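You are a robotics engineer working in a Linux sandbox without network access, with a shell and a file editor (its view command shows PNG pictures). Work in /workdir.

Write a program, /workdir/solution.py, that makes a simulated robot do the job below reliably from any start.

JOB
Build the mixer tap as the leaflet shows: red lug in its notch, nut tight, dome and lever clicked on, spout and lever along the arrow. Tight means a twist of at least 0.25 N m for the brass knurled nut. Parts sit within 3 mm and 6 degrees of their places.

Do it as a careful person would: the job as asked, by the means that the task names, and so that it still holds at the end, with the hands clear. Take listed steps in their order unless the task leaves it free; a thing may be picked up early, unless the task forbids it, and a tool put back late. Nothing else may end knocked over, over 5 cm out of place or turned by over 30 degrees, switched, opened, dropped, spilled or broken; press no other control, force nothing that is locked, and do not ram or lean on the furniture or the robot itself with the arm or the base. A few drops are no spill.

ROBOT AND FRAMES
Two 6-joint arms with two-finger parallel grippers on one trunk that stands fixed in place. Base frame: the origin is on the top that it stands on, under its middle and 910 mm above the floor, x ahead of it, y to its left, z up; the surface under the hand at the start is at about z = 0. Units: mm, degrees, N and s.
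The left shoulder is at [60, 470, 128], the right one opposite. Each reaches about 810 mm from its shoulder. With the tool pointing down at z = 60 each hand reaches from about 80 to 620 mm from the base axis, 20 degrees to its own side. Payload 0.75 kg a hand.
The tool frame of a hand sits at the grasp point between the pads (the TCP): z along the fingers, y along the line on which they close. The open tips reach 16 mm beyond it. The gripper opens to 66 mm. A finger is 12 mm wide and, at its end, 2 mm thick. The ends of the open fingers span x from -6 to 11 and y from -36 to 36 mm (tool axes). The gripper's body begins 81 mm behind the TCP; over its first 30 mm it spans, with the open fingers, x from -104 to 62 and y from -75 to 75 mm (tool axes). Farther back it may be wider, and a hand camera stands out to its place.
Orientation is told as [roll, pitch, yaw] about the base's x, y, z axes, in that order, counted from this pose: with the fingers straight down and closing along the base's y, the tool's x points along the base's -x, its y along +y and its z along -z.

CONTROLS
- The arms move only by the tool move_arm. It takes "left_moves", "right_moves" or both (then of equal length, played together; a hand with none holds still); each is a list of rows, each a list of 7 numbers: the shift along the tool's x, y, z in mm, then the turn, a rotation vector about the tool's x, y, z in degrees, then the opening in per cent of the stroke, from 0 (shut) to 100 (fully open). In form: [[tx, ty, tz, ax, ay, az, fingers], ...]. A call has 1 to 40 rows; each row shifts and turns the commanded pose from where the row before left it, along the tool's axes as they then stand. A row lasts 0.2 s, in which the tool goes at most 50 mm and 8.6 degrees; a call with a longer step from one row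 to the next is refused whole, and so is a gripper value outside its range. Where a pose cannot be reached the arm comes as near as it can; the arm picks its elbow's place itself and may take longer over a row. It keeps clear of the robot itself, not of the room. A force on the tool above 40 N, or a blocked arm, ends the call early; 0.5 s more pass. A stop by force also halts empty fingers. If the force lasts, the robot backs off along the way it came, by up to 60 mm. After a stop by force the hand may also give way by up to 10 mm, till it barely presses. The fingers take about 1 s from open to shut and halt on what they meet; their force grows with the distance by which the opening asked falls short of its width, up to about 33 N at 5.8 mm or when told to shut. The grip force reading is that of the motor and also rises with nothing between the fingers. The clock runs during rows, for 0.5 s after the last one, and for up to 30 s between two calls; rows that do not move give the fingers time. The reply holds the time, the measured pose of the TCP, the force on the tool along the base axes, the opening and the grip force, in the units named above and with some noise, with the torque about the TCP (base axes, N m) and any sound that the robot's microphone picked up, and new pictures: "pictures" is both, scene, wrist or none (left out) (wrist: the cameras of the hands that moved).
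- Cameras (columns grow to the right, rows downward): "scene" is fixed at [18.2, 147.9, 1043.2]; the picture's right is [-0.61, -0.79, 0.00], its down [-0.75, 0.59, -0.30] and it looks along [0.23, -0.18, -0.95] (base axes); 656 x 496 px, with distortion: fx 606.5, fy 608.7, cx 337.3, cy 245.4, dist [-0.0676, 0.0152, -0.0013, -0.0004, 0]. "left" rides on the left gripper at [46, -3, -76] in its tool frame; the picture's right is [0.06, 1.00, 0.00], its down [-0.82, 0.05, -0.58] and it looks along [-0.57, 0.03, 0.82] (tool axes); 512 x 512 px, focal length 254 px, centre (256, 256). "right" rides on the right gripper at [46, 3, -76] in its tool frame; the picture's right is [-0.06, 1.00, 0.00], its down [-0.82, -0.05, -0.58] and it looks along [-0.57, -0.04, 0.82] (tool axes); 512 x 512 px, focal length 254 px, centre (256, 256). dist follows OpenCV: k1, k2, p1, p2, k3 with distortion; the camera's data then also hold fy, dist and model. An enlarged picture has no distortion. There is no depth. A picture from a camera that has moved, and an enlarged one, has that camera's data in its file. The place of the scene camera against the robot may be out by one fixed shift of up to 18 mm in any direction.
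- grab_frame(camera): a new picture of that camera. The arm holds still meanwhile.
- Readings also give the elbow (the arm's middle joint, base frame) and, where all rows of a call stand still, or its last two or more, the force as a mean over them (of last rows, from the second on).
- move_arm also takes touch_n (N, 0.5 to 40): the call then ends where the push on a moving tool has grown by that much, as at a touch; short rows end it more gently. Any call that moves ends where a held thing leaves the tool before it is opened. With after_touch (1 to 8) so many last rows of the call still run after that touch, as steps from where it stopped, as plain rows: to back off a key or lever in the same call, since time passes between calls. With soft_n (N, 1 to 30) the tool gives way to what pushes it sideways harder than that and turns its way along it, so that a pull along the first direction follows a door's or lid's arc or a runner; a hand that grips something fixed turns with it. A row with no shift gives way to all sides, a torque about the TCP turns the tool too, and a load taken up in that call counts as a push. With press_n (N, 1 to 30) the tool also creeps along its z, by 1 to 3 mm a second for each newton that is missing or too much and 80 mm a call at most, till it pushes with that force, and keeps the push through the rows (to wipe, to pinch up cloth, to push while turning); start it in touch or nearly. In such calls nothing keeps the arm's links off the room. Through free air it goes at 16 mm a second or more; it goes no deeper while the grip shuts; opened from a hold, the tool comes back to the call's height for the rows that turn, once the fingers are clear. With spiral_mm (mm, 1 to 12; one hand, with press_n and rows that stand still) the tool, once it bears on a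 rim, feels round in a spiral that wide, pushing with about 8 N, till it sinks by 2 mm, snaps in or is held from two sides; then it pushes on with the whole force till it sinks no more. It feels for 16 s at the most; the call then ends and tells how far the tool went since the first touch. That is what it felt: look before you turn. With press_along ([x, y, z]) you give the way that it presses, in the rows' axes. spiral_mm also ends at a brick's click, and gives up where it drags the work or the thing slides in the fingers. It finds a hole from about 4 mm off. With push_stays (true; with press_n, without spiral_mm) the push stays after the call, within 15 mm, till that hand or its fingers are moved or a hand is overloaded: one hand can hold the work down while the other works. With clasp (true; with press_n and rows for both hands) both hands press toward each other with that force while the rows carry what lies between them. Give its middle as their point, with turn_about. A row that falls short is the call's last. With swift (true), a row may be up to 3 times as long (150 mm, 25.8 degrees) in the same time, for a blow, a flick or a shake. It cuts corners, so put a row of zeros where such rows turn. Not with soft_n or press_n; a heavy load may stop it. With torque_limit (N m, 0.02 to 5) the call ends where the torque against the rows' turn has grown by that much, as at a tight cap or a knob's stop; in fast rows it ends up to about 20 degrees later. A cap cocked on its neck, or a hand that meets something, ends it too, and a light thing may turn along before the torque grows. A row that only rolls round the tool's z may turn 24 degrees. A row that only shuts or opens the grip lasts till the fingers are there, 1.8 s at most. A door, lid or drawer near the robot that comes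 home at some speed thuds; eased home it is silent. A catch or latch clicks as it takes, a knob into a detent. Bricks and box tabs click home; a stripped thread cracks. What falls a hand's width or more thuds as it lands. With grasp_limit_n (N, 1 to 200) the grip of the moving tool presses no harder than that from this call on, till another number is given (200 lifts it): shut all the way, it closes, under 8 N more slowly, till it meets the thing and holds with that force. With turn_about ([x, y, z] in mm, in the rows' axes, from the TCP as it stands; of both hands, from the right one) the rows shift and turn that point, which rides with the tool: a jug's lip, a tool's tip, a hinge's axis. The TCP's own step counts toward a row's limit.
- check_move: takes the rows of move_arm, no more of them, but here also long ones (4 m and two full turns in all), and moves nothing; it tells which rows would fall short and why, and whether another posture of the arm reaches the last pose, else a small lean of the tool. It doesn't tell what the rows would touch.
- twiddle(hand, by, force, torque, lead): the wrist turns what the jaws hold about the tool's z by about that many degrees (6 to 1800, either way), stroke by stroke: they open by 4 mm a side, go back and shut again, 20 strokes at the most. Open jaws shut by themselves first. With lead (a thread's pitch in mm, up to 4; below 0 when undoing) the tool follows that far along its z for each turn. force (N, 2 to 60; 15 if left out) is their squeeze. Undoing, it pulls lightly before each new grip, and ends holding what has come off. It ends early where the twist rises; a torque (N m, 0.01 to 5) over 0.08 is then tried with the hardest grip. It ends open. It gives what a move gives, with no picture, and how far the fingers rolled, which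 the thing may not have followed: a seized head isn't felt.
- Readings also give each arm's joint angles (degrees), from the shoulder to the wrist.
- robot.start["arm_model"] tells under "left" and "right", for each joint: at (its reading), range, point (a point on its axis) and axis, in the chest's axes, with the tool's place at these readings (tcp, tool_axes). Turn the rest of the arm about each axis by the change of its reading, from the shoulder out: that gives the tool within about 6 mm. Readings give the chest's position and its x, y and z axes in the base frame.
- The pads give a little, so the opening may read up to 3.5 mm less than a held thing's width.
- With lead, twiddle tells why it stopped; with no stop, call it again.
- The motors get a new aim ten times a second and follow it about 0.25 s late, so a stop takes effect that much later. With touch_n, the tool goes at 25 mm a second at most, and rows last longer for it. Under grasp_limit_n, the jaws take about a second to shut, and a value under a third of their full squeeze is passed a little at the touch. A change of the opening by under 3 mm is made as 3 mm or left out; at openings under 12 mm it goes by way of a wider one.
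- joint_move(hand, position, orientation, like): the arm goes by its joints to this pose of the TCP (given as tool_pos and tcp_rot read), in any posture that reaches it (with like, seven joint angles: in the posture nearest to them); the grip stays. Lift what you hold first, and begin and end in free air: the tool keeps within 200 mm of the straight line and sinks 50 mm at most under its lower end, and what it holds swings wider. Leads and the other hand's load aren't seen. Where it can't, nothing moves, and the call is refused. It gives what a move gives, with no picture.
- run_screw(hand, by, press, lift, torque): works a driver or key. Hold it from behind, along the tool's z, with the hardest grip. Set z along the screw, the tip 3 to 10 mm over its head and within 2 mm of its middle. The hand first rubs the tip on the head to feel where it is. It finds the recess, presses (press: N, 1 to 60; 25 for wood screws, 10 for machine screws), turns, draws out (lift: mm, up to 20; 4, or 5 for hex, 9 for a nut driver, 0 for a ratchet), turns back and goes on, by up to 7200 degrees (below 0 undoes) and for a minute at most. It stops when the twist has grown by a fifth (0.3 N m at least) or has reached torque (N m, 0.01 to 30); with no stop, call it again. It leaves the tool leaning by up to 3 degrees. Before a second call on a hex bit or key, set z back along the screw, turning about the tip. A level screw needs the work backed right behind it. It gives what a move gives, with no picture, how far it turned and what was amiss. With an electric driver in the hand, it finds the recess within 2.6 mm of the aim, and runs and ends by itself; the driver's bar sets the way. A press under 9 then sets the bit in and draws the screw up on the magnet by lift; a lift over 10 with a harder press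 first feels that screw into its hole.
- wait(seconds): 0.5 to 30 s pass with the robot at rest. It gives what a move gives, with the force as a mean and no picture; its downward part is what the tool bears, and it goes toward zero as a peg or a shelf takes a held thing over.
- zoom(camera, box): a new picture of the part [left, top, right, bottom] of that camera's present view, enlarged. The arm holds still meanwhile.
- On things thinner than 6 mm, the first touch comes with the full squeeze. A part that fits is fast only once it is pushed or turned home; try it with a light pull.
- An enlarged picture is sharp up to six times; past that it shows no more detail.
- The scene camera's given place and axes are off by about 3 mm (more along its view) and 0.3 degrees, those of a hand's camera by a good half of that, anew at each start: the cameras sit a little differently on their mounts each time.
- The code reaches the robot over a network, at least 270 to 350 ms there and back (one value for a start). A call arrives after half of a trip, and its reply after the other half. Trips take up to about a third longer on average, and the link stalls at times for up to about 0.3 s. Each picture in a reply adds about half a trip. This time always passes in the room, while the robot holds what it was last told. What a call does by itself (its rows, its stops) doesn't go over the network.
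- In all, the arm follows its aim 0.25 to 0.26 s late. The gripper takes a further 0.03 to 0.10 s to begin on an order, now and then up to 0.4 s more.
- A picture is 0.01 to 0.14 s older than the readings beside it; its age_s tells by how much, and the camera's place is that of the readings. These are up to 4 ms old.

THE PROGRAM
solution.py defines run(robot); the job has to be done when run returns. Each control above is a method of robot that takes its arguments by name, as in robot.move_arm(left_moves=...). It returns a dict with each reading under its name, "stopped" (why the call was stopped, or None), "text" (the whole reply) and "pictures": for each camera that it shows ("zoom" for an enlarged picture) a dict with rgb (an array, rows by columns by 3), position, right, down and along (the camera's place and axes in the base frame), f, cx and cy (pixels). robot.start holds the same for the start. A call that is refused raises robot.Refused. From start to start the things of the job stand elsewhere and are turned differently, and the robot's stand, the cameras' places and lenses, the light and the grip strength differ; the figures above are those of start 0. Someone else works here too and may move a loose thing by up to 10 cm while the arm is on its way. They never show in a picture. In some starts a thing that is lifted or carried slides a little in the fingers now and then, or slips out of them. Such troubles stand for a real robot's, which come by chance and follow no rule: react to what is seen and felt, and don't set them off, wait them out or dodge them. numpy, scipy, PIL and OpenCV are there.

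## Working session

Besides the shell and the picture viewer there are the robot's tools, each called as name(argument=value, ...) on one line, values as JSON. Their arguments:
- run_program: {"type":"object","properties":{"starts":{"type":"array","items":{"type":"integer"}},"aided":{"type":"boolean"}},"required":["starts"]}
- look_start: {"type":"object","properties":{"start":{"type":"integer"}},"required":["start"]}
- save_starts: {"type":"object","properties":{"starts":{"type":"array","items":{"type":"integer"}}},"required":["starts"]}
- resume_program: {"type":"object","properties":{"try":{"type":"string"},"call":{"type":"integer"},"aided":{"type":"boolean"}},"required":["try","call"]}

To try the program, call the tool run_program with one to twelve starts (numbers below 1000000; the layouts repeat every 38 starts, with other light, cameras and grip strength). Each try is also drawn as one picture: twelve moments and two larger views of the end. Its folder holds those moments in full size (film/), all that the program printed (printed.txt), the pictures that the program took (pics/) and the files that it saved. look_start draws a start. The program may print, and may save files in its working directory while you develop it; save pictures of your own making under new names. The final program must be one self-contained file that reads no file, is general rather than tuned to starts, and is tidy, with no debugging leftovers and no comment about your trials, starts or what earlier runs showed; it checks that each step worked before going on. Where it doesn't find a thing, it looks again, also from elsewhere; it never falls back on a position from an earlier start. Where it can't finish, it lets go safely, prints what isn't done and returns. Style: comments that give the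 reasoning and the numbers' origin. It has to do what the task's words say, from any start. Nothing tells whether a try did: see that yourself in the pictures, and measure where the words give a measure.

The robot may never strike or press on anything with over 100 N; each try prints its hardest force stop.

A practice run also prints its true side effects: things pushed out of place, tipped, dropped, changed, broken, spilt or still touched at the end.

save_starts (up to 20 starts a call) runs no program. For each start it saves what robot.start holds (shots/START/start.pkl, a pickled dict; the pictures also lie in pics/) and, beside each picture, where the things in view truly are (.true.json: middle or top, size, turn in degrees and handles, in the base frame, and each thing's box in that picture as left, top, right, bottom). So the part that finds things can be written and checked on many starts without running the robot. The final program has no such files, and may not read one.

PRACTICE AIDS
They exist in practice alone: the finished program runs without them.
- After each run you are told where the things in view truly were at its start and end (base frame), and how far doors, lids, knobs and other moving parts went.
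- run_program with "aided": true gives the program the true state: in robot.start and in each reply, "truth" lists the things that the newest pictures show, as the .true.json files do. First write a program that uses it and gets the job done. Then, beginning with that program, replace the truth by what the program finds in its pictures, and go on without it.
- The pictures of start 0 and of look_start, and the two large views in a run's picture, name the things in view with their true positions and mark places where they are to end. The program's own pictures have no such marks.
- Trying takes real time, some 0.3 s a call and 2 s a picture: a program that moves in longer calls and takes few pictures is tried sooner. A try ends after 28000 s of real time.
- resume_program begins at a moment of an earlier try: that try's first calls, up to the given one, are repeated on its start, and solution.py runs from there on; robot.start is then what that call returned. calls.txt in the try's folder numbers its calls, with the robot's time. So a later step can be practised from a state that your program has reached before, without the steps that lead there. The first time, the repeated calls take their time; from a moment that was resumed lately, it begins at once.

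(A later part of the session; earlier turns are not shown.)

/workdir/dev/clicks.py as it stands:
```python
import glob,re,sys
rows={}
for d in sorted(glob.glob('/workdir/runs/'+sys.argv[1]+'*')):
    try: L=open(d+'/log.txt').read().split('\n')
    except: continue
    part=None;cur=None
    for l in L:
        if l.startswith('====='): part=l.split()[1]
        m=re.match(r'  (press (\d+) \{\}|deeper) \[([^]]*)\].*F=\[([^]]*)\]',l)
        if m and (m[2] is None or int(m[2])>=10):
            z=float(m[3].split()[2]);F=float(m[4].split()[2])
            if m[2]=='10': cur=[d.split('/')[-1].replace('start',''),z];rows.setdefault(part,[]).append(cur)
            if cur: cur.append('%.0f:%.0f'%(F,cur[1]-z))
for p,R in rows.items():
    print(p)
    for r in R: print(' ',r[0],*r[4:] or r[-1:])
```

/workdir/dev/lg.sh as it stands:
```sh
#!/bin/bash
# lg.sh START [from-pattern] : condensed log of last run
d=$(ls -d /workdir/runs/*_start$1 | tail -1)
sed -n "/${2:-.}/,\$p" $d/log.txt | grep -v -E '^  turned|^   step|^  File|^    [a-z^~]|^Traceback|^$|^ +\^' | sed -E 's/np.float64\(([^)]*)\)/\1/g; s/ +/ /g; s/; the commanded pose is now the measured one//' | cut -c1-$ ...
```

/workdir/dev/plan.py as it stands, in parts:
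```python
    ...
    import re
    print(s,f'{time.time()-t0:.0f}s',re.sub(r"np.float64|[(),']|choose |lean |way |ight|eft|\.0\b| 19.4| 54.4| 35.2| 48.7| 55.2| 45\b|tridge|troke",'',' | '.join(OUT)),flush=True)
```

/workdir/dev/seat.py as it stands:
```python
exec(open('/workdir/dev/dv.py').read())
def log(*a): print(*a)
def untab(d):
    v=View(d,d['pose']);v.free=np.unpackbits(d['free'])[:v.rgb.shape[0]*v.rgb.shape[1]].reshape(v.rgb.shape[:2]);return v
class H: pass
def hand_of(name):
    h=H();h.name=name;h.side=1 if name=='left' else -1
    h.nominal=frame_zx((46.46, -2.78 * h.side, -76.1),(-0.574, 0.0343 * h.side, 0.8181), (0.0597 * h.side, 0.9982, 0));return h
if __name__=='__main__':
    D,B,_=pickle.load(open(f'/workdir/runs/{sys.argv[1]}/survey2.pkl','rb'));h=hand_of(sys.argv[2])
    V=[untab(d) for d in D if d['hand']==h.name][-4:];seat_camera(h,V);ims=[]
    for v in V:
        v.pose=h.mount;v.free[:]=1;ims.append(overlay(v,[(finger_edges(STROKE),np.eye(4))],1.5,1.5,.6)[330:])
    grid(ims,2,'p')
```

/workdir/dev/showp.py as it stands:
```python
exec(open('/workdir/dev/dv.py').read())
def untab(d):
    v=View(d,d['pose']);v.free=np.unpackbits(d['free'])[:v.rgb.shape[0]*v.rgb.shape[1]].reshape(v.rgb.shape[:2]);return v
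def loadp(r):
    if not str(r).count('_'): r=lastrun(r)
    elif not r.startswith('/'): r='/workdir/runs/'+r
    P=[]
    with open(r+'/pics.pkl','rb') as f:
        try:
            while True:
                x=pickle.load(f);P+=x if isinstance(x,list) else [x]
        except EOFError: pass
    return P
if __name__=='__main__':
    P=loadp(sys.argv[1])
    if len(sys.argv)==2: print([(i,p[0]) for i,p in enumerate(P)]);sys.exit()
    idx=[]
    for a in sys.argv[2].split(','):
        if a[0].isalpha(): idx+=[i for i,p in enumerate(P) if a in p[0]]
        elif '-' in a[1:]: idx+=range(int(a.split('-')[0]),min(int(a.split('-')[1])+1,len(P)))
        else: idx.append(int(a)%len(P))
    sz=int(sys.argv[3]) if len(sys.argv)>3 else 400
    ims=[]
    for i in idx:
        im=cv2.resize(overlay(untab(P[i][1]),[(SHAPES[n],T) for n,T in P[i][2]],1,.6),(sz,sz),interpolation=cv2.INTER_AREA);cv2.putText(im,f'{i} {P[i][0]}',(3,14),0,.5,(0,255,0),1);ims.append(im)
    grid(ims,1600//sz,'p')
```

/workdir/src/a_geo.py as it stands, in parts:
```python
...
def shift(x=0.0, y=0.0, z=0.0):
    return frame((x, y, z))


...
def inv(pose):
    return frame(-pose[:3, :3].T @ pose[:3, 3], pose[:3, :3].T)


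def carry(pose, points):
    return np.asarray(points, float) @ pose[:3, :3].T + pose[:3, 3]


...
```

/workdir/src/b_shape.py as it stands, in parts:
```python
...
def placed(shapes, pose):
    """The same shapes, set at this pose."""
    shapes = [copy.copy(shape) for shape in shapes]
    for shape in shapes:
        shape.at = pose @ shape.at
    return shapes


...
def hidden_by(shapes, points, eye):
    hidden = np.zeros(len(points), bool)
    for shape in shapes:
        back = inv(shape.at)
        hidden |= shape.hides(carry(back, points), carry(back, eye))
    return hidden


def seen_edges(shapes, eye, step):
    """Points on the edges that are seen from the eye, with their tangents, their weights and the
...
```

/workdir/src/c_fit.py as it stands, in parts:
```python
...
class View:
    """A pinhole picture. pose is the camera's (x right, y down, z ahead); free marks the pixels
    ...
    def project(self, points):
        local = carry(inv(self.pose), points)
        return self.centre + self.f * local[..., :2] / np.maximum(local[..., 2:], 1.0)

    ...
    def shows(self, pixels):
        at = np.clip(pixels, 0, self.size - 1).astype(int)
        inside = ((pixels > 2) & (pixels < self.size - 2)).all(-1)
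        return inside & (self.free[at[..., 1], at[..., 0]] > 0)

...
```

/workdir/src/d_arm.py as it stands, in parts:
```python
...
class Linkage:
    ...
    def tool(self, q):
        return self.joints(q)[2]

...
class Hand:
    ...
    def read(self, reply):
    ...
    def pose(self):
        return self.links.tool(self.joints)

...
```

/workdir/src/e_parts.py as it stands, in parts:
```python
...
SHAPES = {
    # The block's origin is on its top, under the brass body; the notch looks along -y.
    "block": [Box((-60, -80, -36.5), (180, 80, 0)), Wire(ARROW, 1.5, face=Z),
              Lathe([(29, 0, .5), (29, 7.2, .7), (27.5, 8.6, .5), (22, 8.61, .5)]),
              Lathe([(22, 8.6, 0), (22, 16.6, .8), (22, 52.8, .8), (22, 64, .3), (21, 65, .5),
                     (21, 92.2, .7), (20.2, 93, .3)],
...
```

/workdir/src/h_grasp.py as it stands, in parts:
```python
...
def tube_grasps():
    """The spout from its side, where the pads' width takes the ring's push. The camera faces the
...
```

```bash
cd /workdir; W=170 dev/lg.sh 52 '===== spout' | sed -n '18,140p' | grep -v recognise | cut -c1-150
```

```text
 above [-0.16 0.64 94.99 0.26 0.11 -0.05] t=407.9 gap=17.2 F=[ 0.1 -2.3 -2.4] T=[-0.06 -0.08 -0.01]
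 refit spout 0.57 119 1 [-3.96 -1.55 3.46 -0.35 2.84 0.22]
 hang 86 [-0.59 -4.54 90.88 -0.8 2.93 0.79] t=418.4 gap=19.1 F=[-2.7 1.9 15.9] T=[-0.2 -0.91 0.08]
<run_path>.Trouble: the spout does not go down
TROUBLE Trouble('the spout does not go down')
inspect spout 0.17 0.32 1131 mid [ 338. -186. 27.] tilt 87 yaw 115
inspect spout 0.35 0.49 1199 mid [ 342. -185. 25.] tilt 89 yaw 111
choose spout 7.83 ('right', 19.4, 'lean', 86, 'way', 0)
 refit spout 0.65 369 3 [ -3.66 -4.96 -12.51 0.34 0.43 1.91]
 shut spout t=504.7 gap=17.9 F=[-0.4 -0.6 -0.5] T=[-0.02 -0.05 0. ]
 refit spout 0.45 91 1 [ 0.94 0.72 -1.55 -0.23 0.3 0.15]
 refit spout 0.38 89 1 [-1.21 -0.45 -0.11 -0.64 1.3 -0.41]
 block 0.58 43 1 top moved [-0. -0.21 0.1 ] [-0.06 -0.01 -0.06]
 above [-0.2 0.06 93.94 0.21 0.17 0.03] t=525.9 gap=17.6 F=[ 2. 3.8 -4.6] T=[ 0.05 -0.05 0.06]
 refit spout 0.39 87 3 [-1.33 -0.82 0.52 -4.8 1.15 -2.88]
 hang 86 [-0.48 -1.98 88.2 -5.21 0.95 -2.89] t=536.2 gap=17.6 F=[-1.3 3.1 6.6] T=[ 0.03 -0.48 0.02]
 refit spout 0.16 185 3 [ 5.01 4.68 -5.82 1.51 -8.31 -3.5 ]
<run_path>.Missing: spout
TROUBLE Missing('spout')
 !! t=551.2 gap=33.9 F=[ 1.6 3.3 -0.4] T=[-0.02 0.03 -0.08] None ['heard: thud']
 block 0.32 1527 6 top moved [-5.48 -7.41 1.03] [ 0.05 -0.54 0.26]
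check spout 0.14 [(0.13, 657), (0.19, 183), (0.07, 43)] [ 1.22 -0.17 104. -2.37 -3.45 -46.07]
inspect spout 0.45 0.58 1258 mid [299. 45. 86.] tilt 89 yaw 144
choose spout 6.23 ('left', 19.4, 'lean', 61, 'way', 3.3)
 refit spout 0.5 297 1 [ 4.34 -0.73 -1.7 -0.46 -1.21 0.6 ]
 shut spout t=620.4 gap=20.3 F=[-1.6 2.4 0.1] T=[-0.1 -0.15 0.12]
 refit spout 0.52 133 1 [-1.36 1.85 0.22 -0.1 1.23 -0.28]
 refit spout 0.64 123 1 [ 1.25 2.51 0.69 3.66 0.27 -0.29]
 block 0.39 23 6 top moved [-8.23 -1.83 0.62] [-0.06 0.19 -1.84]
 refit spout 0.6 125 1 [ 0.43 0.56 0.26 0.26 -0.08 -0.49]
 block 0.0 0 6 top moved [ 0. 0. -0.] [0. 0. 0.]
<run_path>.Missing: block
TROUBLE Missing('block')
spot block 0.5 [ 364.92 35.64 66. -0. -0. -177. ]
 block 0.43 2313 1 top moved [-3.32 -1.71 -2.76] [ 0.02 1.31 -2.57]
inspect spout 0.44 0.61 912 mid [302. 43. 82.] tilt 90 yaw 143
choose spout 6.75 ('left', 19.4, 'lean', 61, 'way', 3.3)
 refit spout 0.46 292 1 [ 3.85 -0.02 -1.48 -0.89 -0.7 1.39]
 shut spout t=699.6 gap=20.3 F=[-2.3 3.8 1.2] T=[ 0.07 0.14 -0.09]
 !! t=701.8 gap=0.0 F=[ 0. -0.9 -2.2] T=[-0.06 -0.08 0.1 ] stopped in row 6 (left hand): the held thing left the tool []
 ~~~~~~~~~~~^^^^^^^^^^^^^^^^^^^^^^^^^^^^^^^^^^^^^^^^^^^^^^^^^
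<run_path>.Trouble: stopped in row 6 (left hand): the held thing left the tool
TROUBLE Trouble('stopped in row 6 (left hand): the held thing left the tool')
inspect spout 0.47 0.6 1146 mid [297. 44. 86.] tilt 89 yaw 143
choose spout 6.2 ('left', 19.4, 'lean', 61, 'way', 3.3)
 refit spout 0.45 316 1 [ 5.36 0.5 -1.88 -0.42 -1.02 -0.57]
 shut spout t=729.4 gap=20.3 F=[-2.5 3.4 0.1] T=[-0.15 -0.08 0.1 ]
 !! t=731.7 gap=0.0 F=[ 0.2 -0.7 -1.9] T=[-0.05 -0.05 0.02] stopped in row 6 (left hand): the held thing left the tool []
 ~~~~~~~~~~~^^^^^^^^^^^^^^^^^^^^^^^^^^^^^^^^^^^^^^^^^^^^^^^^^
<run_path>.Trouble: stopped in row 6 (left hand): the held thing left the tool
TROUBLE Trouble('stopped in row 6 (left hand): the held thing left the tool')
inspect spout 0.5 0.62 1119 mid [291. 44. 83.] tilt 90 yaw 143
choose spout 6.51 ('left', 19.4, 'lean', 73, 'way', 3.5)
 refit spout 0.6 381 1 [ 4.16 0.18 -1.94 -1.18 -0.3 1.54]
 shut spout t=755.2 gap=20.3 F=[-2. 3.7 -0. ] T=[-0.09 0.04 0. ]
 refit spout 0.58 105 1 [ 0.65 1.16 -0.41 0.35 -0.28 0.59]
 !! t=760.0 gap=0.0 F=[ 1.5 -2.2 -0.6] T=[-0.05 -0.01 0. ] stopped in row 6 (left hand): the held thing left the tool ['heard: thud']
<run_path>.Trouble: stopped in row 6 (left hand): the held thing left the tool
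TROUBLE Trouble('stopped in row 6 (left hand): the held thing left the tool')
inspect spout 0.42 0.54 1300 mid [276. 61. 80.] tilt 89 yaw 147
choose spout 6.35 ('left', 19.4, 'lean', 73, 'way', 3.5)
 refit spout 0.56 393 1 [ 4.18 3.33 -1.34 0.05 0.43 0.53]
 shut spout t=801.9 gap=20.3 F=[-1.6 3.2 0.5] T=[-0.17 -0.08 -0.01]
 refit spout 0.57 119 1 [ 0.14 0.73 -1.02 0.35 -0.61 0.82]
 refit spout 0.57 119 1 [-0.2 0.28 0.34 -0.07 0.49 -0.1 ]
 block 0.0 0 6 top moved [0. 0. 0.] [0. 0. 0.]
<run_path>.Missing: block
TROUBLE Missing('block')
spot block 0.48 [ 364.92 38.14 66. -0. -0. -177. ]
 block 0.48 2016 1 top moved [-3.64 1.62 -2.7 ] [-0.67 1.11 -4.08]
inspect spout 0.41 0.53 1141 mid [277. 58. 81.] tilt 81 yaw 146
choose spout 6.12 ('left', 19.4, 'lean', 64, 'way', 3.5)
 refit spout 0.4 394 1 [ 0.23 0.22 -2.53 -0.92 1.52 -0.21]
 shut spout t=879.1 gap=20.3 F=[-1.6 3.3 0.4] T=[ 0.06 0.04 -0.05]
 refit spout 0.52 153 3 [ 3.77 6.89 0.7 1.5 -1.14 -2.4 ]
 refit spout 0.51 157 1 [-0.7 0.08 0.29 -0.45 0.72 2.16]
 block 0.0 0 6 top moved [-0. -0. 0.] [0. 0. 0.]
<run_path>.Missing: block
TROUBLE Missing('block')
spot block 0.48 [ 367.42 38.14 66. -0. -0. -177. ]
 block 0.46 2057 1 top moved [-1.33 1.23 -1.85] [-0.92 0.74 -4.14]
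inspect spout 0.4 0.56 1219 mid [279. 58. 84.] tilt 80 yaw 147
choose spout 6.04 ('left', 19.4, 'lean', 64, 'way', 3.5)
 refit spout 0.57 370 1 [ 6.02 2.86 -0.56 -0.36 0.24 -0.82]
 shut spout t=957.4 gap=20.3 F=[-1.7 4. 0. ] T=[-0.12 -0.08 0.01]
 refit spout 0.62 155 1 [ 1.26 1.55 -0.77 -0.12 -0.76 0.21]
 refit spout 0.59 143 1 [-0.76 2.99 1.42 4.33 1.84 -0.5 ]
 block 0.0 0 6 top moved [-0. 0. 0.] [0. 0. 0.]
<run_path>.Missing: block
TROUBLE Missing('block')
spot block 0.48 [367.5 37.5 66. 0. 0. 180. ]
 block 0.51 2271 1 top moved [-0.36 0.12 -2.16] [-0.56 1.37 -0.7 ]
inspect spout 0.52 0.62 1129 mid [279. 58. 80.] tilt 89 yaw 147
choose spout 6.48 ('left', 19.4, 'lean', 73, 'way', 3.5)
 refit spout 0.56 361 1 [ 4.4 2.45 -1.3 -0.04 -0.04 0.8 ]
 shut spout t=1034.2 gap=20.3 F=[-1.5 3.2 0.3] T=[ 0.05 0.06 -0.01]
 refit spout 0.53 104 1 [ 0.43 1.09 -0.94 0.49 -0.18 1.2 ]
 refit spout 0.6 106 1 [ 0.24 -0.32 0.12 -1. 0.09 -0.44]
 block 0.0 0 6 top moved [0. 0. 0.] [0. 0. 0.]
<run_path>.Missing: block
TROUBLE Missing('block')
spot block 0.49 [367.5 32.5 66. 0. 0. 180. ]
 block 0.39 1973 1 top moved [-2.46 -2.24 -2.04] [-1.64 0.31 -0.44]
inspect spout 0.43 0.57 1217 mid [280. 57. 86.] tilt 81 yaw 146
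choose spout 6.03 ('left', 19.4, 'lean', 64, 'way', 3.5)
 refit spout 0.56 373 1 [ 5.49 2.11 -1.19 -0.9 -0.22 -1.05]
 shut spout t=1108.2 gap=20.3 F=[-2.2 3. -0.2] T=[-0.17 -0.04 -0.04]
 refit spout 0.64 157 1 [ 1.46 2.24 0.36 0.52 -0.57 -1.01]
 refit spout 0.6 153 1 [-0.59 -0.35 0.25 0.51 0.26 0.98]
 block 0.0 0 6 top moved [ 0. -0. 0.] [0. 0. 0.]
<run_path>.Missing: block
TROUBLE Missing('block')
```

```bash
cd /workdir; python3 dev/showp.py 52 | tr -d "'" | fold -w 200
```

```text
[(0, insp spout), (1, insp spout), (2, insp nut), (3, insp nut), (4, insp dome), (5, insp dome), (6, insp dome), (7, insp dome), (8, insp cartridge), (9, insp cartridge), (10, insp cartridge), (11, in
sp cartridge), (12, insp cartridge), (13, insp cartridge), (14, insp cartridge), (15, insp cartridge), (16, insp lever), (17, insp lever), (18, insp lever), (19, insp lever), (20, insp lever), (21, in
sp lever), (22, insp lever), (23, insp lever), (24, refit spout), (25, refit spout), (26, refit spout), (27, block), (28, refit spout), (29, refit spout), (30, block), (31, refit spout), (32, refit sp
out), (33, block), (34, refit spout), (35, insp spout), (36, insp spout), (37, insp spout), (38, insp spout), (39, refit spout), (40, refit spout), (41, refit spout), (42, block), (43, refit spout), (
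44, refit spout), (45, block), (46, block), (47, check spout), (48, check spout), (49, insp spout), (50, insp spout), (51, refit spout), (52, refit spout), (53, refit spout), (54, block), (55, refit s
pout), (56, block), (57, block), (58, block), (59, insp spout), (60, insp spout), (61, refit spout), (62, insp spout), (63, insp spout), (64, refit spout), (65, insp spout), (66, insp spout), (67, ref
it spout), (68, refit spout), (69, insp spout), (70, insp spout), (71, refit spout), (72, refit spout), (73, refit spout), (74, block), (75, block), (76, block), (77, insp spout), (78, insp spout), (7
9, refit spout), (80, refit spout), (81, refit spout), (82, block), (83, block), (84, block), (85, insp spout), (86, insp spout), (87, refit spout), (88, refit spout), (89, refit spout), (90, block), 
(91, block), (92, block), (93, insp spout), (94, insp spout), (95, refit spout), (96, refit spout), (97, refit spout), (98, block), (99, block), (100, block), (101, insp spout), (102, insp spout), (10
3, refit spout), (104, refit spout), (105, refit spout), (106, block), (107, block), (108, block), (109, insp spout), (110, insp spout), (111, refit spout), (112, refit spout), (113, refit spout), (11
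4, block), (115, block), (116, block), (117, insp spout), (118, insp spout), (119, refit spout), (120, refit spout), (121, refit spout), (122, block), (123, block), (124, block), (125, insp spout), (1
26, insp spout), (127, refit spout), (128, refit spout), (129, refit spout), (130, block)]
```

```bash
cd /workdir; python3 dev/showp.py 52 25,26,27,49,52,53,54,55,56,73,74,82 400
```

```text
(no output)
```

View /workdir/v/p.png

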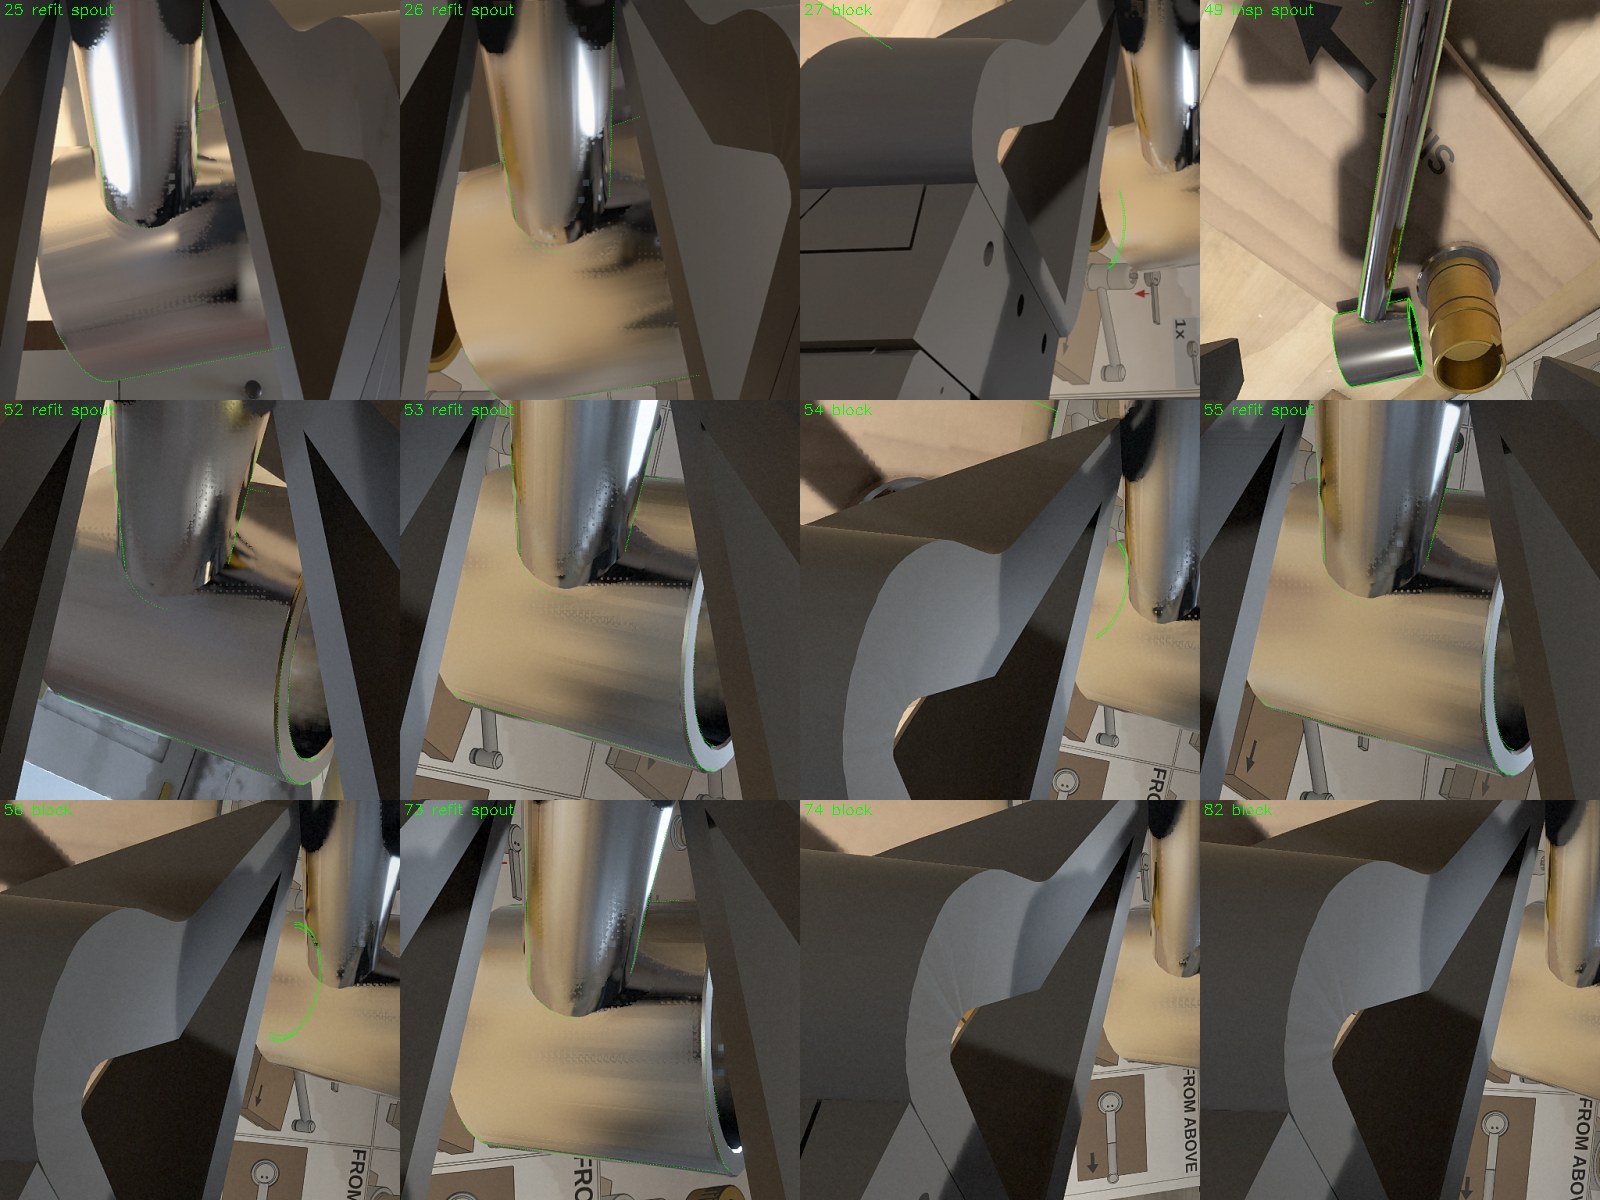

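```bash
cd /workdir; for d in runs/02[3467]_*; do echo "$d $(sed -n '/===== spout/,/===== cart/p' $d/log.txt | grep -m1 '^choose' | sed -E 's/np.float64//g')"; sed -n '/===== spout/,/===== cart/p' $d/log.txt | sed -n '/shut/,/^check/p' | grep -E '^ block|^ hang|^ refit' | head -8 | cut -c1-110 | sed -E 's/ +/ /g' | awk '{printf "%s;", substr($0,1,($1=="block"?48:($1=="hang"?32:42)))} END{print ""}' | sed 's/refit spout/r/g; s/top moved//g'; done
```

```text
runs/023_start10 choose spout  6.09 ('right', 19.4, 'lean', 77, 'way', 0)
 r 0.52 112 1 [-1.07 -0.11 1.98 ; r 0.63 112 1 [-0.02 -0.25 0.13 ; block 0.64 47 1  [-0.83 1.03 0.09] [0.; r 0.65 112 1 [-0.14 0.31 0.11 0; hang 86 [-0.73 -0.65 87.55 0.46; r 0.64 112 1 [-0.1 1.8 0.4 0.53; hang 74 [-0.93 1.12 71.79 0.4 0; r 0.6 112 1 [ 0.22 -0.1 0.07 0.;
runs/023_start25 choose spout  0.81 ('right', 54.4, 'lean', 10, 'way', 0)
 r 0.52 454 1 [-0.08 0.57 0.68 0; r 0.5 457 1 [-0.21 -0.22 0.66 0; block 0.4 366 1  [ 0.43 1.02 -0.62] [ ; block 0.44 1540 1  [-0.34 -0.83 1.38] ;
runs/023_start32 choose spout  4.75 ('right', 19.4, 'lean', 70, 'way', 0)
 r 0.42 82 1 [-0.09 0.56 0.37 0.; r 0.6 79 1 [-0.09 0.35 -0.01 0.; block 0.35 56 1  [-0.19 -0.11 0.27] [-; r 0.63 99 3 [-5.57 -2.45 8.08 -; hang 86 [-2.94 -0.1 95.86 -0.66; r 0.57 101 1 [-0.11 1.09 0.07 0; block 0.55 149 1  [-0.5 0.15 0.4 ] [ 0; r 0.64 104 1 [-0.24 -0.22 0.22 ;
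runs/023_start33 choose spout  5.7 ('right', 19.4, 'lean', 68, 'way', 0)
 r 0.54 160 1 [ 0.81 -0.04 0.3 -; r 0.44 156 1 [ 0.7 0.37 -0.07 0; block 0.48 15 1  [ 0.17 0.09 -0.21] [ ; r 0.49 157 1 [ 0.17 0.18 -0.1 0; hang 86 [ 0.26 0.37 83.59 0.41 ; r 0.49 158 1 [ 0.34 -0.18 -0.17; hang 74 [-0.97 -0.29 74.78 0.05; r 0.5 157 1 [ 0.22 -0.18 0.18 0;
runs/023_start5 choose spout  3.98 ('right', 19.4, 'lean', 73, 'way', 0)
 r 0.48 102 1 [ 0.02 -0.36 0.81 ; r 0.6 102 1 [-0.58 -0.25 -1.09 ; block 0.6 65 1  [-0.05 1.58 -0.6 ] [ 0; r 0.53 105 1 [-0.56 -0.19 -0.02; hang 86 [-0.59 -0.07 85.16 0.29; r 0.53 107 1 [ 1.1 3.97 0.89 0.; hang 74 [ 1.17 2.9 72.74 1.13 -; r 0.59 108 1 [ 0.33 0.33 0.49 -;
runs/023_start7 choose spout  3.72 ('right', 19.4, 'lean', 70, 'way', 0)
 r 0.47 78 1 [ 0.6 0.94 -0.83 0.; r 0.52 79 1 [ 1.06 -0.24 -0.23 ; block 0.5 61 1  [-0.06 0.85 -0.25] [ 0; r 0.47 81 1 [-0.03 0.02 -0.11 0; hang 86 [ 0.03 0.11 85.96 0.33 ; r 0.45 81 1 [-0.19 0.32 0.2 0.5; hang 74 [-0.77 1.15 73.11 0.53 ; r 0.46 81 1 [ 0.08 -0.15 -0.33 ;
runs/024_start1 choose spout  8.41 ('right', 54.4, 'lean', 32, 'way', 3.7)
 r 0.51 467 1 [-0.92 0.12 -0.25 ; r 0.49 475 1 [-0.61 3.29 -4.9 6; block 0.47 579 1  [-0.33 0.74 0.85] [-; r 0.47 474 1 [-0.01 -0.2 0.05 -; block 0.47 666 1  [-0.2 0.38 -0.81] [-; block 0.41 1878 1  [ 0.2 -0.28 2.39] [; block 0.53 1931 1  [ 0.14 -0.78 -1.51];
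runs/024_start3 choose spout  0.01 ('right', 54.4, 'lean', 0, 'way', 0)
 r 0.47 458 1 [ 0.19 1.07 -0.9 0; r 0.58 460 1 [-0.37 0.45 -1.6 0; block 0.5 519 1  [-0.29 -0.08 0.63] [-; block 0.5 1831 1  [ 0.3 0.43 -0.12] [-;
runs/024_start4 choose spout  5.55 ('right', 19.4, 'lean', 72, 'way', 0)
 r 0.58 157 1 [-0.06 0.93 1.52 -; r 0.55 152 1 [ 1.27 0.16 0.19 -; block 0.5 31 1  [-0.29 0.41 0.05] [ 0.; r 0.49 146 1 [ 0.15 0.02 -0.49 ; hang 86 [ 0.18 0.48 83.81 -0.43; r 0.52 150 1 [-0.31 -0.02 -0.67; hang 74 [ 0.32 -0.25 70.74 0.44; r 0.53 152 1 [ 0.13 0.05 -0.57 ;
runs/024_start6 choose spout  9.19 ('right', 19.4, 'lean', 73, 'way', 3.8)
 r 0.42 98 1 [ 1.32 0.7 0.53 0.6; r 0.51 98 1 [-0.08 -0.46 1.08 -; block 0.34 97 6  [ 1.31 -4.18 -0.77] [; r 0.48 97 1 [ 0.46 -0.56 0.77 -; hang 86 [ -1.04 -1.43 84.63 -0.; r 0.52 96 1 [ 0.07 -1.69 0.15 -; hang 74 [ -1.63 -0.11 74.22 -0.; r 0.5 99 1 [-0.02 -1.55 -0.3 -0;
runs/026_start46 choose spout  10.62 ('right', 54.4, 'lean', 32, 'way', 4.0)
 r 0.65 463 1 [ 0.47 0.62 -0.19 ; r 0.56 465 1 [ 0.37 0.27 0.51 -; block 0.48 574 1  [-0.34 -0.36 -0.62] ; r 0.59 465 1 [ 0.22 0.34 -0.52 ; block 0.48 585 1  [ 0.11 -0.02 -0.4 ] ; block 0.5 1918 1  [0.48 0.45 1. ] [-0.; block 0.54 1940 1  [-0.13 -0.46 0.05] ;
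runs/026_start47 choose spout  6.39 ('right', 19.4, 'lean', 81, 'way', 0)
 r 0.59 142 1 [ 0.9 0.43 2.07 -0; r 0.59 142 1 [-0.19 -0.11 0.2 -; block 0.62 54 1  [ 0.56 0.53 -0.21] [-; r 0.56 140 1 [-0.02 1.31 -0.44 ; hang 86 [ 0.35 1. 87.1 0.18 -0.; r 0.56 140 1 [ 0.22 0.46 0.07 0; hang 74 [ 0.1 0.13 74.06 0.51 -; r 0.52 141 1 [-0.05 1.46 0.3 0.;
runs/026_start49 choose spout  4.4 ('right', 54.4, 'lean', 32, 'way', 0)
 r 0.58 462 1 [ 0.07 -0.17 -0.73; r 0.65 459 1 [-0.05 0.3 0.05 -0; block 0.51 502 1  [-0.35 0.64 0.12] [ ; block 0.44 1906 1  [ 0.3 -0.24 0.51] [; block 0.44 1922 1  [ 0.65 0.42 -0.06] ;
runs/026_start51 choose spout  0.52 ('right', 54.4, 'lean', 8, 'way', 0)
 r 0.54 446 1 [ 0.36 1.33 -0.49 ; r 0.49 439 1 [ 0.48 -0.11 0.31 ; block 0.55 587 1  [ 0.12 0.14 -0.32] [; block 0.59 2040 1  [-0.47 1.5 0.49] [-;
runs/026_start52 choose spout  8.76 ('right', 19.4, 'lean', 86, 'way', 0)
 r 0.37 88 3 [ 0.34 -0.11 -3.26 ; r 0.4 90 3 [-2.74 -0.53 0.18 -1; block 0.48 60 6  [-0.94 8.93 -0.29] [ ; r 0.39 91 1 [-0.27 0.02 -0.11 -; block 0.58 44 1  [ 0.16 0.69 -0.33] [-; r 0.39 95 1 [-1.79 0.27 1.02 0.; hang 86 [-2.14 -0.57 89. 0.34 2; r 0.1 138 3 [-2.13 -1.13 4.99 -;
runs/026_start53 choose spout  5.48 ('right', 19.4, 'lean', 82, 'way', 0)
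 r 0.47 103 1 [-2.29 0.31 0.63 -; r 0.5 112 1 [-2.86 0.72 -0.8 0.; block 0.47 76 1  [ 0.53 -1.23 -0.29] [; r 0.49 114 1 [-0.04 0.17 -0.53 ; block 0.53 88 1  [-0.21 -0.01 0.19] [0; r 0.53 114 1 [ 0.21 0.07 -0.67 ; hang 86 [ 0.02 0.7 82.65 0.27 -; r 0.52 113 1 [ 0.43 0.1 -0.06 -;
runs/027_start52 choose spout  7.87 ('right', 19.4, 'lean', 86, 'way', 0)
 r 0.32 89 3 [ 0.79 0.33 -2.79 1; r 0.37 76 3 [ 0.06 4.52 0.4 -0.; block 0.41 49 6  [ 2.95 7.38 -0.54] [ ; r 0.44 95 1 [-2.66 -1.37 2.51 -; hang 86 [-1.22 -2.78 91.35 -1.7; r 0.39 87 1 [ 1.87 -4.31 -0.69 ; block 0.56 47 1  [ 0.01 0.68 -0.33] [ ; r 0.46 108 3 [-2.86 -4.07 4.87 ;
runs/027_start53 choose spout  5.4 ('right', 19.4, 'lean', 82, 'way', 0)
 r 0.43 105 1 [-2.32 -1.3 0.61 -; r 0.51 105 1 [ 0.05 0.32 -0.24 ; block 0.49 73 1  [ 0.57 -1.25 -0.2 ] [; r 0.5 105 1 [-0.05 0.68 -0.28 0; hang 86 [-1.22 0.64 87.21 0.79 ; r 0.53 105 1 [ 0.49 -0.15 0.3 0; hang 74 [ 1.22 -0.85 74.1 0.16 ; r 0.5 105 1 [ 0.34 0.41 0.02 0.;
runs/027_start54 choose spout  8.35 ('right', 54.4, 'lean', 32, 'way', 0)
 r 0.65 473 1 [ 0.37 0.54 -0.25 ; r 0.68 468 1 [ 0.23 0.07 0.14 -; block 0.51 589 1  [ 0.07 1.31 -0.64] [; block 0.49 1676 1  [-0.12 -0.69 0.42] ; block 0.42 1515 1  [-1.41 1.17 0.32] [; block 0.46 1501 1  [ 0.21 -0.21 -0.07];
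runs/027_start55 choose spout  5.35 ('right', 19.4, 'lean', 82, 'way', 0)
 r 0.51 111 1 [-1.19 0.37 1.16 0; r 0.54 110 1 [-0.16 -0.77 -0.53; block 0.7 71 1  [ 0.13 0.59 -0.49] [ 0; r 0.48 109 1 [ 0.12 0.01 0.16 -; hang 86 [ 0.07 -0.48 89.59 0.16; r 0.52 110 1 [-0.07 0.5 -0.05 1; hang 74 [-0.85 1.17 74.03 1.33 ; r 0.46 110 1 [1.07 0.13 0.68 0.;
runs/027_start56 choose spout  4.45 ('right', 54.4, 'lean', 32, 'way', 0)
 r 0.64 469 1 [-0.44 -0.5 -0.44 ; r 0.71 468 1 [-0.43 0.32 -0.12 ; block 0.57 528 1  [-0.14 -0.23 -0.96] ; block 0.49 1429 1  [ 0.06 -0.47 1.48] ; block 0.49 1445 1  [ 0.61 0.54 -0.22] ;
runs/027_start57 choose spout  0.68 ('right', 54.4, 'lean', 0, 'way', 0)
 r 0.49 452 1 [-0.23 -0.45 -1.95; r 0.54 454 1 [ 0.25 -0.03 -0.32; block 0.5 473 1  [-0.38 -0.39 -0.74] [; block 0.5 1980 1  [ 0.73 -0.2 0.68] [ ;
```

```bash
cd /workdir; W=150 dev/lg.sh 57 '===== dome' | head -40; python3 dev/clicks.py '02[3-7]' | tail -60
```

```text
===== dome 507.2 708.2
choose dome 1.55 ('left', 55.2, 'lean', 20, 'way', 0)
 refit dome 0.84 269 1 [-1.83 0.25 -0.42 0.25 0.09 0. ]
 shut dome t=727.9 gap=53.9 F=[ 0.8 -1. -0.3] T=[ 0.04 0.11 -0.03]
 refit dome 0.84 318 1 [-0.38 0.07 0.92 -0.01 0.1 -0. ]
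 refit dome 0.74 320 1 [ 0. 0.08 -0.02 -0.06 0.14 -0. ]
 block 0.59 729 1 top moved [ 0.74 -0.32 -1.06] [-0.02 -0.04 0.08]
 above [ -1.77 -0.16 113.39 -0.68 0.05 -165.19] t=752.4 gap=53.9 F=[-1.6 3. -1.9] T=[ 0.03 -0.01 0.05]
 press 5 {} [ -0.82 0.48 105.82 -1.1 -0.03 -164.8 ] t=758.2 gap=53.9 F=[ 2. -5.1 5.5] T=[0.01 0.05 0. ]
 press 5 {} [ -0.83 0.68 65.2 -1.76 0.25 -165.04] t=762.4 gap=53.9 F=[ 0.7 -1.8 2.5] T=[-0.01 0.02 0.02]
 press 10 {} [ -1.07 0.67 64.92 -2.31 0.47 -164.91] t=764.4 gap=53.9 F=[0.1 1.1 9.8] T=[ 0.13 0.1 -0.02]
 press 14 {} [ -1.48 0.77 64.74 -3.06 0.66 -164.85] t=766.4 gap=53.9 F=[-0.2 3. 13.2] T=[ 0.2 0.18 -0.04]
 press 18 {} [ -2.39 1.07 63.78 -3.96 0.64 -165.01] t=768.4 gap=53.9 F=[-1.1 5.8 16.5] T=[ 0.16 0.17 -0.04]
 press 22 {} [ -4.23 2.36 57.94 -5.1 0.79 -165.09] t=770.4 gap=53.5 F=[-1.4 4.8 18.2] T=[ 0.16 0.19 -0.06]
 !! t=772.4 gap=53.2 F=[-1.3 2.8 19.1] T=[ 0.13 0.12 -0.08] None ['heard: snap']
 press 26 {} [ -6.66 3.72 43.82 -6.2 0.78 -165.26] t=772.4 gap=53.2 F=[-1.3 2.8 19.1] T=[ 0.13 0.12 -0.08]
 press 1 {} [ -5.81 3.65 43.61 -4.19 0.35 -165.71] t=775.0 gap=53.1 F=[-0.3 -4.1 5.7] T=[-0.29 -0.15 0.02]
 block 0.44 1997 1 top moved [-0.75 0.14 0.47] [-0.06 -0.04 -0.33]
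check dome 0.1 [(0.1, 85)] [ -5.45 3.58 44.18 -4.85 0.13 -165.69]
 recognise dome [(0.14, 104), (0.13, 104), (0.13, 153), (0.12, 75), (0.1, 32), (0.1, 23), (0.1, 75), (0.09, 27), (0.09, 104)]
inspect dome 0.09 0.09 471 mid [ 188. -246. 37.] tilt 105 yaw -161
 recognise dome [(0.25, 90), (0.25, 90), (0.25, 90), (0.25, 90), (0.25, 68), (0.23, 89), (0.23, 89), (0.23, 88), (0.22, 57)]
inspect dome 0.25 0.25 437 mid [ 414. -180. 19.] tilt 91 yaw -90
 recognise dome [(0.22, 93), (0.22, 93), (0.22, 93), (0.2, 86), (0.17, 65), (0.16, 90), (0.16, 90), (0.16, 91), (0.15, 91)]
inspect dome 0.22 0.22 528 mid [ 387. -179. 102.] tilt 93 yaw -180
 recognise dome [(0.31, 95), (0.28, 81), (0.27, 81), (0.27, 81), (0.26, 99), (0.23, 79), (0.23, 99), (0.21, 100), (0.17, 109)]
inspect dome 0.29 0.31 439 mid [ 33. -15. 93.] tilt 96 yaw -1
 recognise dome [(0.3, 67), (0.29, 67), (0.29, 67), (0.28, 67), (0.25, 89), (0.24, 108), (0.24, 108), (0.24, 108), (0.24, 90)]
inspect dome 0.29 0.29 520 mid [ 412. -172. 39.] tilt 68 yaw -7
 recognise dome [(0.09, 94), (0.07, 103), (0.05, 103), (0.05, 105), (0.05, 71), (0.05, 105), (0.05, 70), (0.04, 63), (0.04, 94)]
inspect dome 0.06 0.06 448 mid [200. 466. 28.] tilt 95 yaw -94
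 recognise dome [(0.1, 36), (0.07, 159), (0.07, 154), (0.07, 173), (0.07, 156), (0.07, 165), (0.07, 5), (0.06, 12), (0.06, 10)]
inspect dome 0.1 0.1 537 mid [182. 360. 90.] tilt 37 yaw -91
 recognise dome [(0.07, 82), (0.07, 82), (0.06, 68), (0.06, 38), (0.06, 17), (0.05, 157), (0.05, 101), (0.05, 38), (0.05, 11)]
inspect dome 0.07 0.07 395 mid [ 171. -410. 86.] tilt 83 yaw -179
 recognise dome [(0.33, 76), (0.32, 76), (0.32, 76), (0.32, 76), (0.3, 98), (0.28, 102), (0.28, 103), (0.28, 102), (0.28, 103)]
inspect dome 0.33 0.33 400 mid [ 406. -182. 29.] tilt 77 yaw -4
choose dome 3.38 ('right', 55.2, 'lean', 35, 'way', 0)
 refit dome 0.16 262 3 [-0.19 0.03 4.99 5.19 -2.87 -0. ]
 ~~~~~~~~~~^^^^^^^^^^^^^^^^^^^^^^^^^^^^^^^^^^^^^^
spout
  023_10 18:0 22:0 26:1
  023_25 15:0 19:0 23:1
  023_32 18:0 22:1 25:4 29:5
  023_33 18:0 23:0 26:1
  023_5 15:0 19:-0 23:-0 26:2 28:3
  023_7 18:0 22:0 24:3 30:5
  024_1 17:-0 21:1
  024_3 15:0 19:0 24:0 27:1
  024_4 18:1
  024_6 18:0 23:0 27:2
  026_46 15:0 19:0 24:0 28:1 29:1 26:3 30:3 29:4
  026_47 18:0 22:1
  026_49 18:0 22:1 24:5 31:7
  026_51 15:0 18:0 23:0 27:1 27:1 29:3
  026_52 14:2
  026_53 15:0 18:0 23:0 26:4
  027_53 15:1 18:1 22:4
  027_54 18:0 22:0 25:3
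  027_55 18:0 22:1 24:3 29:8
  027_56 18:0 22:1 25:5
  027_57 16:0 19:1 22:3
dome
  023_10 17:1 22:4
  023_32 17:1
  023_33 18:2
  023_5 17:1
  023_7 17:1
  024_3 18:1
  026_46 17:0 22:1
  026_47 17:0 22:1
  026_49 16:0 21:1
  026_51 13:1
  026_53 17:0 20:6
  027_53 17:1
  027_54 17:0 20:5
  027_55 17:1
  027_56 17:1
  027_57 16:1 18:7 19:21
lever
  023_32 16:1
  023_33 15:2
  023_5 16:1
  024_3 16:1
  026_46 16:4
  026_47 16:1 20:2
  026_49 15:-0 20:0 26:1
  026_51 17:0 21:1 25:2
  026_53 16:0 21:0 25:1
  027_53 16:0 21:1
  027_54 16:0 22:1
  027_55 9:0
  027_56 15:0 21:1 26:2
```

```bash
cd /workdir; cat > dev/peek.py <<'E'
exec(open('/workdir/dev/seat.py').read().split("if __name__")[0])
h=hand_of('left')
def vis(tool,part,gap=18):
    v=View({'rgb':np.zeros((512,512,3),np.uint8),'f':254,'cx':256,'cy':256},tool@h.nominal)
    for side in(1,-1):
        o=[(x,side*(gap/2+y),z) for x,y,z in((10,-2,18),(21,26,-37),(31,26,-45),(31,150,-45),(-60,150,-70),(-60,8,-70),(-28,6,-55),(-3,-2,17))]
        cv2.fillPoly(v.free,[v.project(carry(tool,o)).astype(np.int32)],0)
    out=[]
    for sh in (SHAPES['block'][2:],SHAPES['block']):
        P,T,w,_=seen_edges(SHAPES['block'],v.pose[:3,3],2)
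        k=v.shows(v.project(P))&(carry(inv(v.pose),P)[:,2]>20)&~hidden_by(placed(SHAPES['spout'],part),P,v.pose[:3,3])
        if len(sh)==2: k&=np.hypot(P[:,0],P[:,1])<30
        out.append(2*w[k].sum())
    return out[0]
G=tube_grasps()[::2]
for off,up in (((0,0,0),0),((-76,0,-68),13),((-50,0,-45),13),((0,0,-90),13),((-90,0,0),13),((-60,0,-90),0),((-40,0,-100),0),((-70,0,-70),30)):
    r=[]
    for g in G:
        part=shift(z=105+up);tool=part@g.tool
        d=shift(*(tool[:3,:3]@off*[1,1,0]))
        r.append(vis(d@tool,d@part))
    print(off,up,np.array(r).round().astype(int))
E
python3 dev/peek.py
```

```text
(0, 0, 0) 0 [15 21 22 18  8  5  8  6  9  3  0  3  7 13 18  5 15 27 33 35 27 40 49 54 57 62 74 87 91 91]
(-76, 0, -68) 13 [383 506 425 361 175 500 598 454 383 181 573 602 468 353 161 727 547 420 303  92 677 455 337 178  33 390 226  66   0   0]
(-50, 0, -45) 13 [433 337 202  10  26 445 349 164  11   0 434 340  56   0   0 417 259   0   0   0 332  22   0   0   0   0   0   0   0   0]
(0, 0, -90) 13 [ 68  15  30  47  38 107  11  21  25  37  65  13  18  34  44   2   6  35  45  86   4  32  61  59   0  24  10   0   0   0]
(-90, 0, 0) 13 [747 796 508 308   0 837 745 461 274   0 845 583 372 154   0 809 423 231  50   0 456 259 102   0   0 187  72   0   0   0]
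(-60, 0, -90) 0 [315 310 276 221  66 368 308 282 238  72 434 344 293 273  32 456 348 340 247   0 411 391 292  89   0 368 166  14   0   0]
(-40, 0, -100) 0 [241 214 183  47   4 265 234 176  37   3 260 241 198   0   3 296 251 156   0   0 286 252   0   0   0 205   0   0   0   0]
(-70, 0, -70) 30 [474 581 445 345  10 562 649 462 343   9 719 583 442 307   0 839 514 375 238   0 561 408 276  33   0 327  98   0   0   0]
```

```bash
cd /workdir; sed -i 's/^for off,up in .*/for off,up in (((-100,0,-60),13),((-110,0,-80),13),((-120,0,-50),13),((-100,0,-60),0),((-130,0,-70),5)):/' dev/peek.py; python3 dev/peek.py; sed -n 262,274p src/k_job.py
```

```text
(-100, 0, -60) 13 [426 557 712 528 378 522 696 787 561 393 658 782 808 515 349 782 836 618 440 245 828 740 453 290 164 573 330 200 131  81]
(-110, 0, -80) 13 [299 475 628 747 560 438 553 732 843 555 549 727 841 789 527 710 824 834 685 422 829 828 739 480 281 764 530 314 217 157]
(-120, 0, -50) 13 [468 643 763 848 496 554 747 845 828 504 722 840 842 783 420 832 839 836 555 278 831 827 581 343 190 707 418 246 161  52]
(-100, 0, -60) 0 [349 498 637 504 399 473 573 729 533 399 552 711 778 522 377 689 825 623 459 288 825 759 490 334 197 614 397 235 167 119]
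(-130, 0, -70) 5 [303 492 661 775 778 444 590 754 843 772 543 735 843 835 743 714 824 830 833 500 825 826 821 534 358 828 646 431 285 193]
        hand, grasp, way = choice
        self.take(hand, name, grasp)
        was_on = self.seated.pop(name, None)
        lift = 30 if was_on is None else max(SEATS[name].clear + 10 - was_on[2, 3], 15)
        hand.line(shift(z=lift) @ hand.pose, 8)
        self.refit_hold(hand)
        if aside:
            self.set_aside.add(name)
            return self.set_down(hand, way.poses[-1])
        angle = yaw(inv(self.poses["block"]) @ way.poses[-1])
        by_tube = name == "spout" and grasp.width < 30
        snaps = hand.snaps
        for _ in range(3):
```

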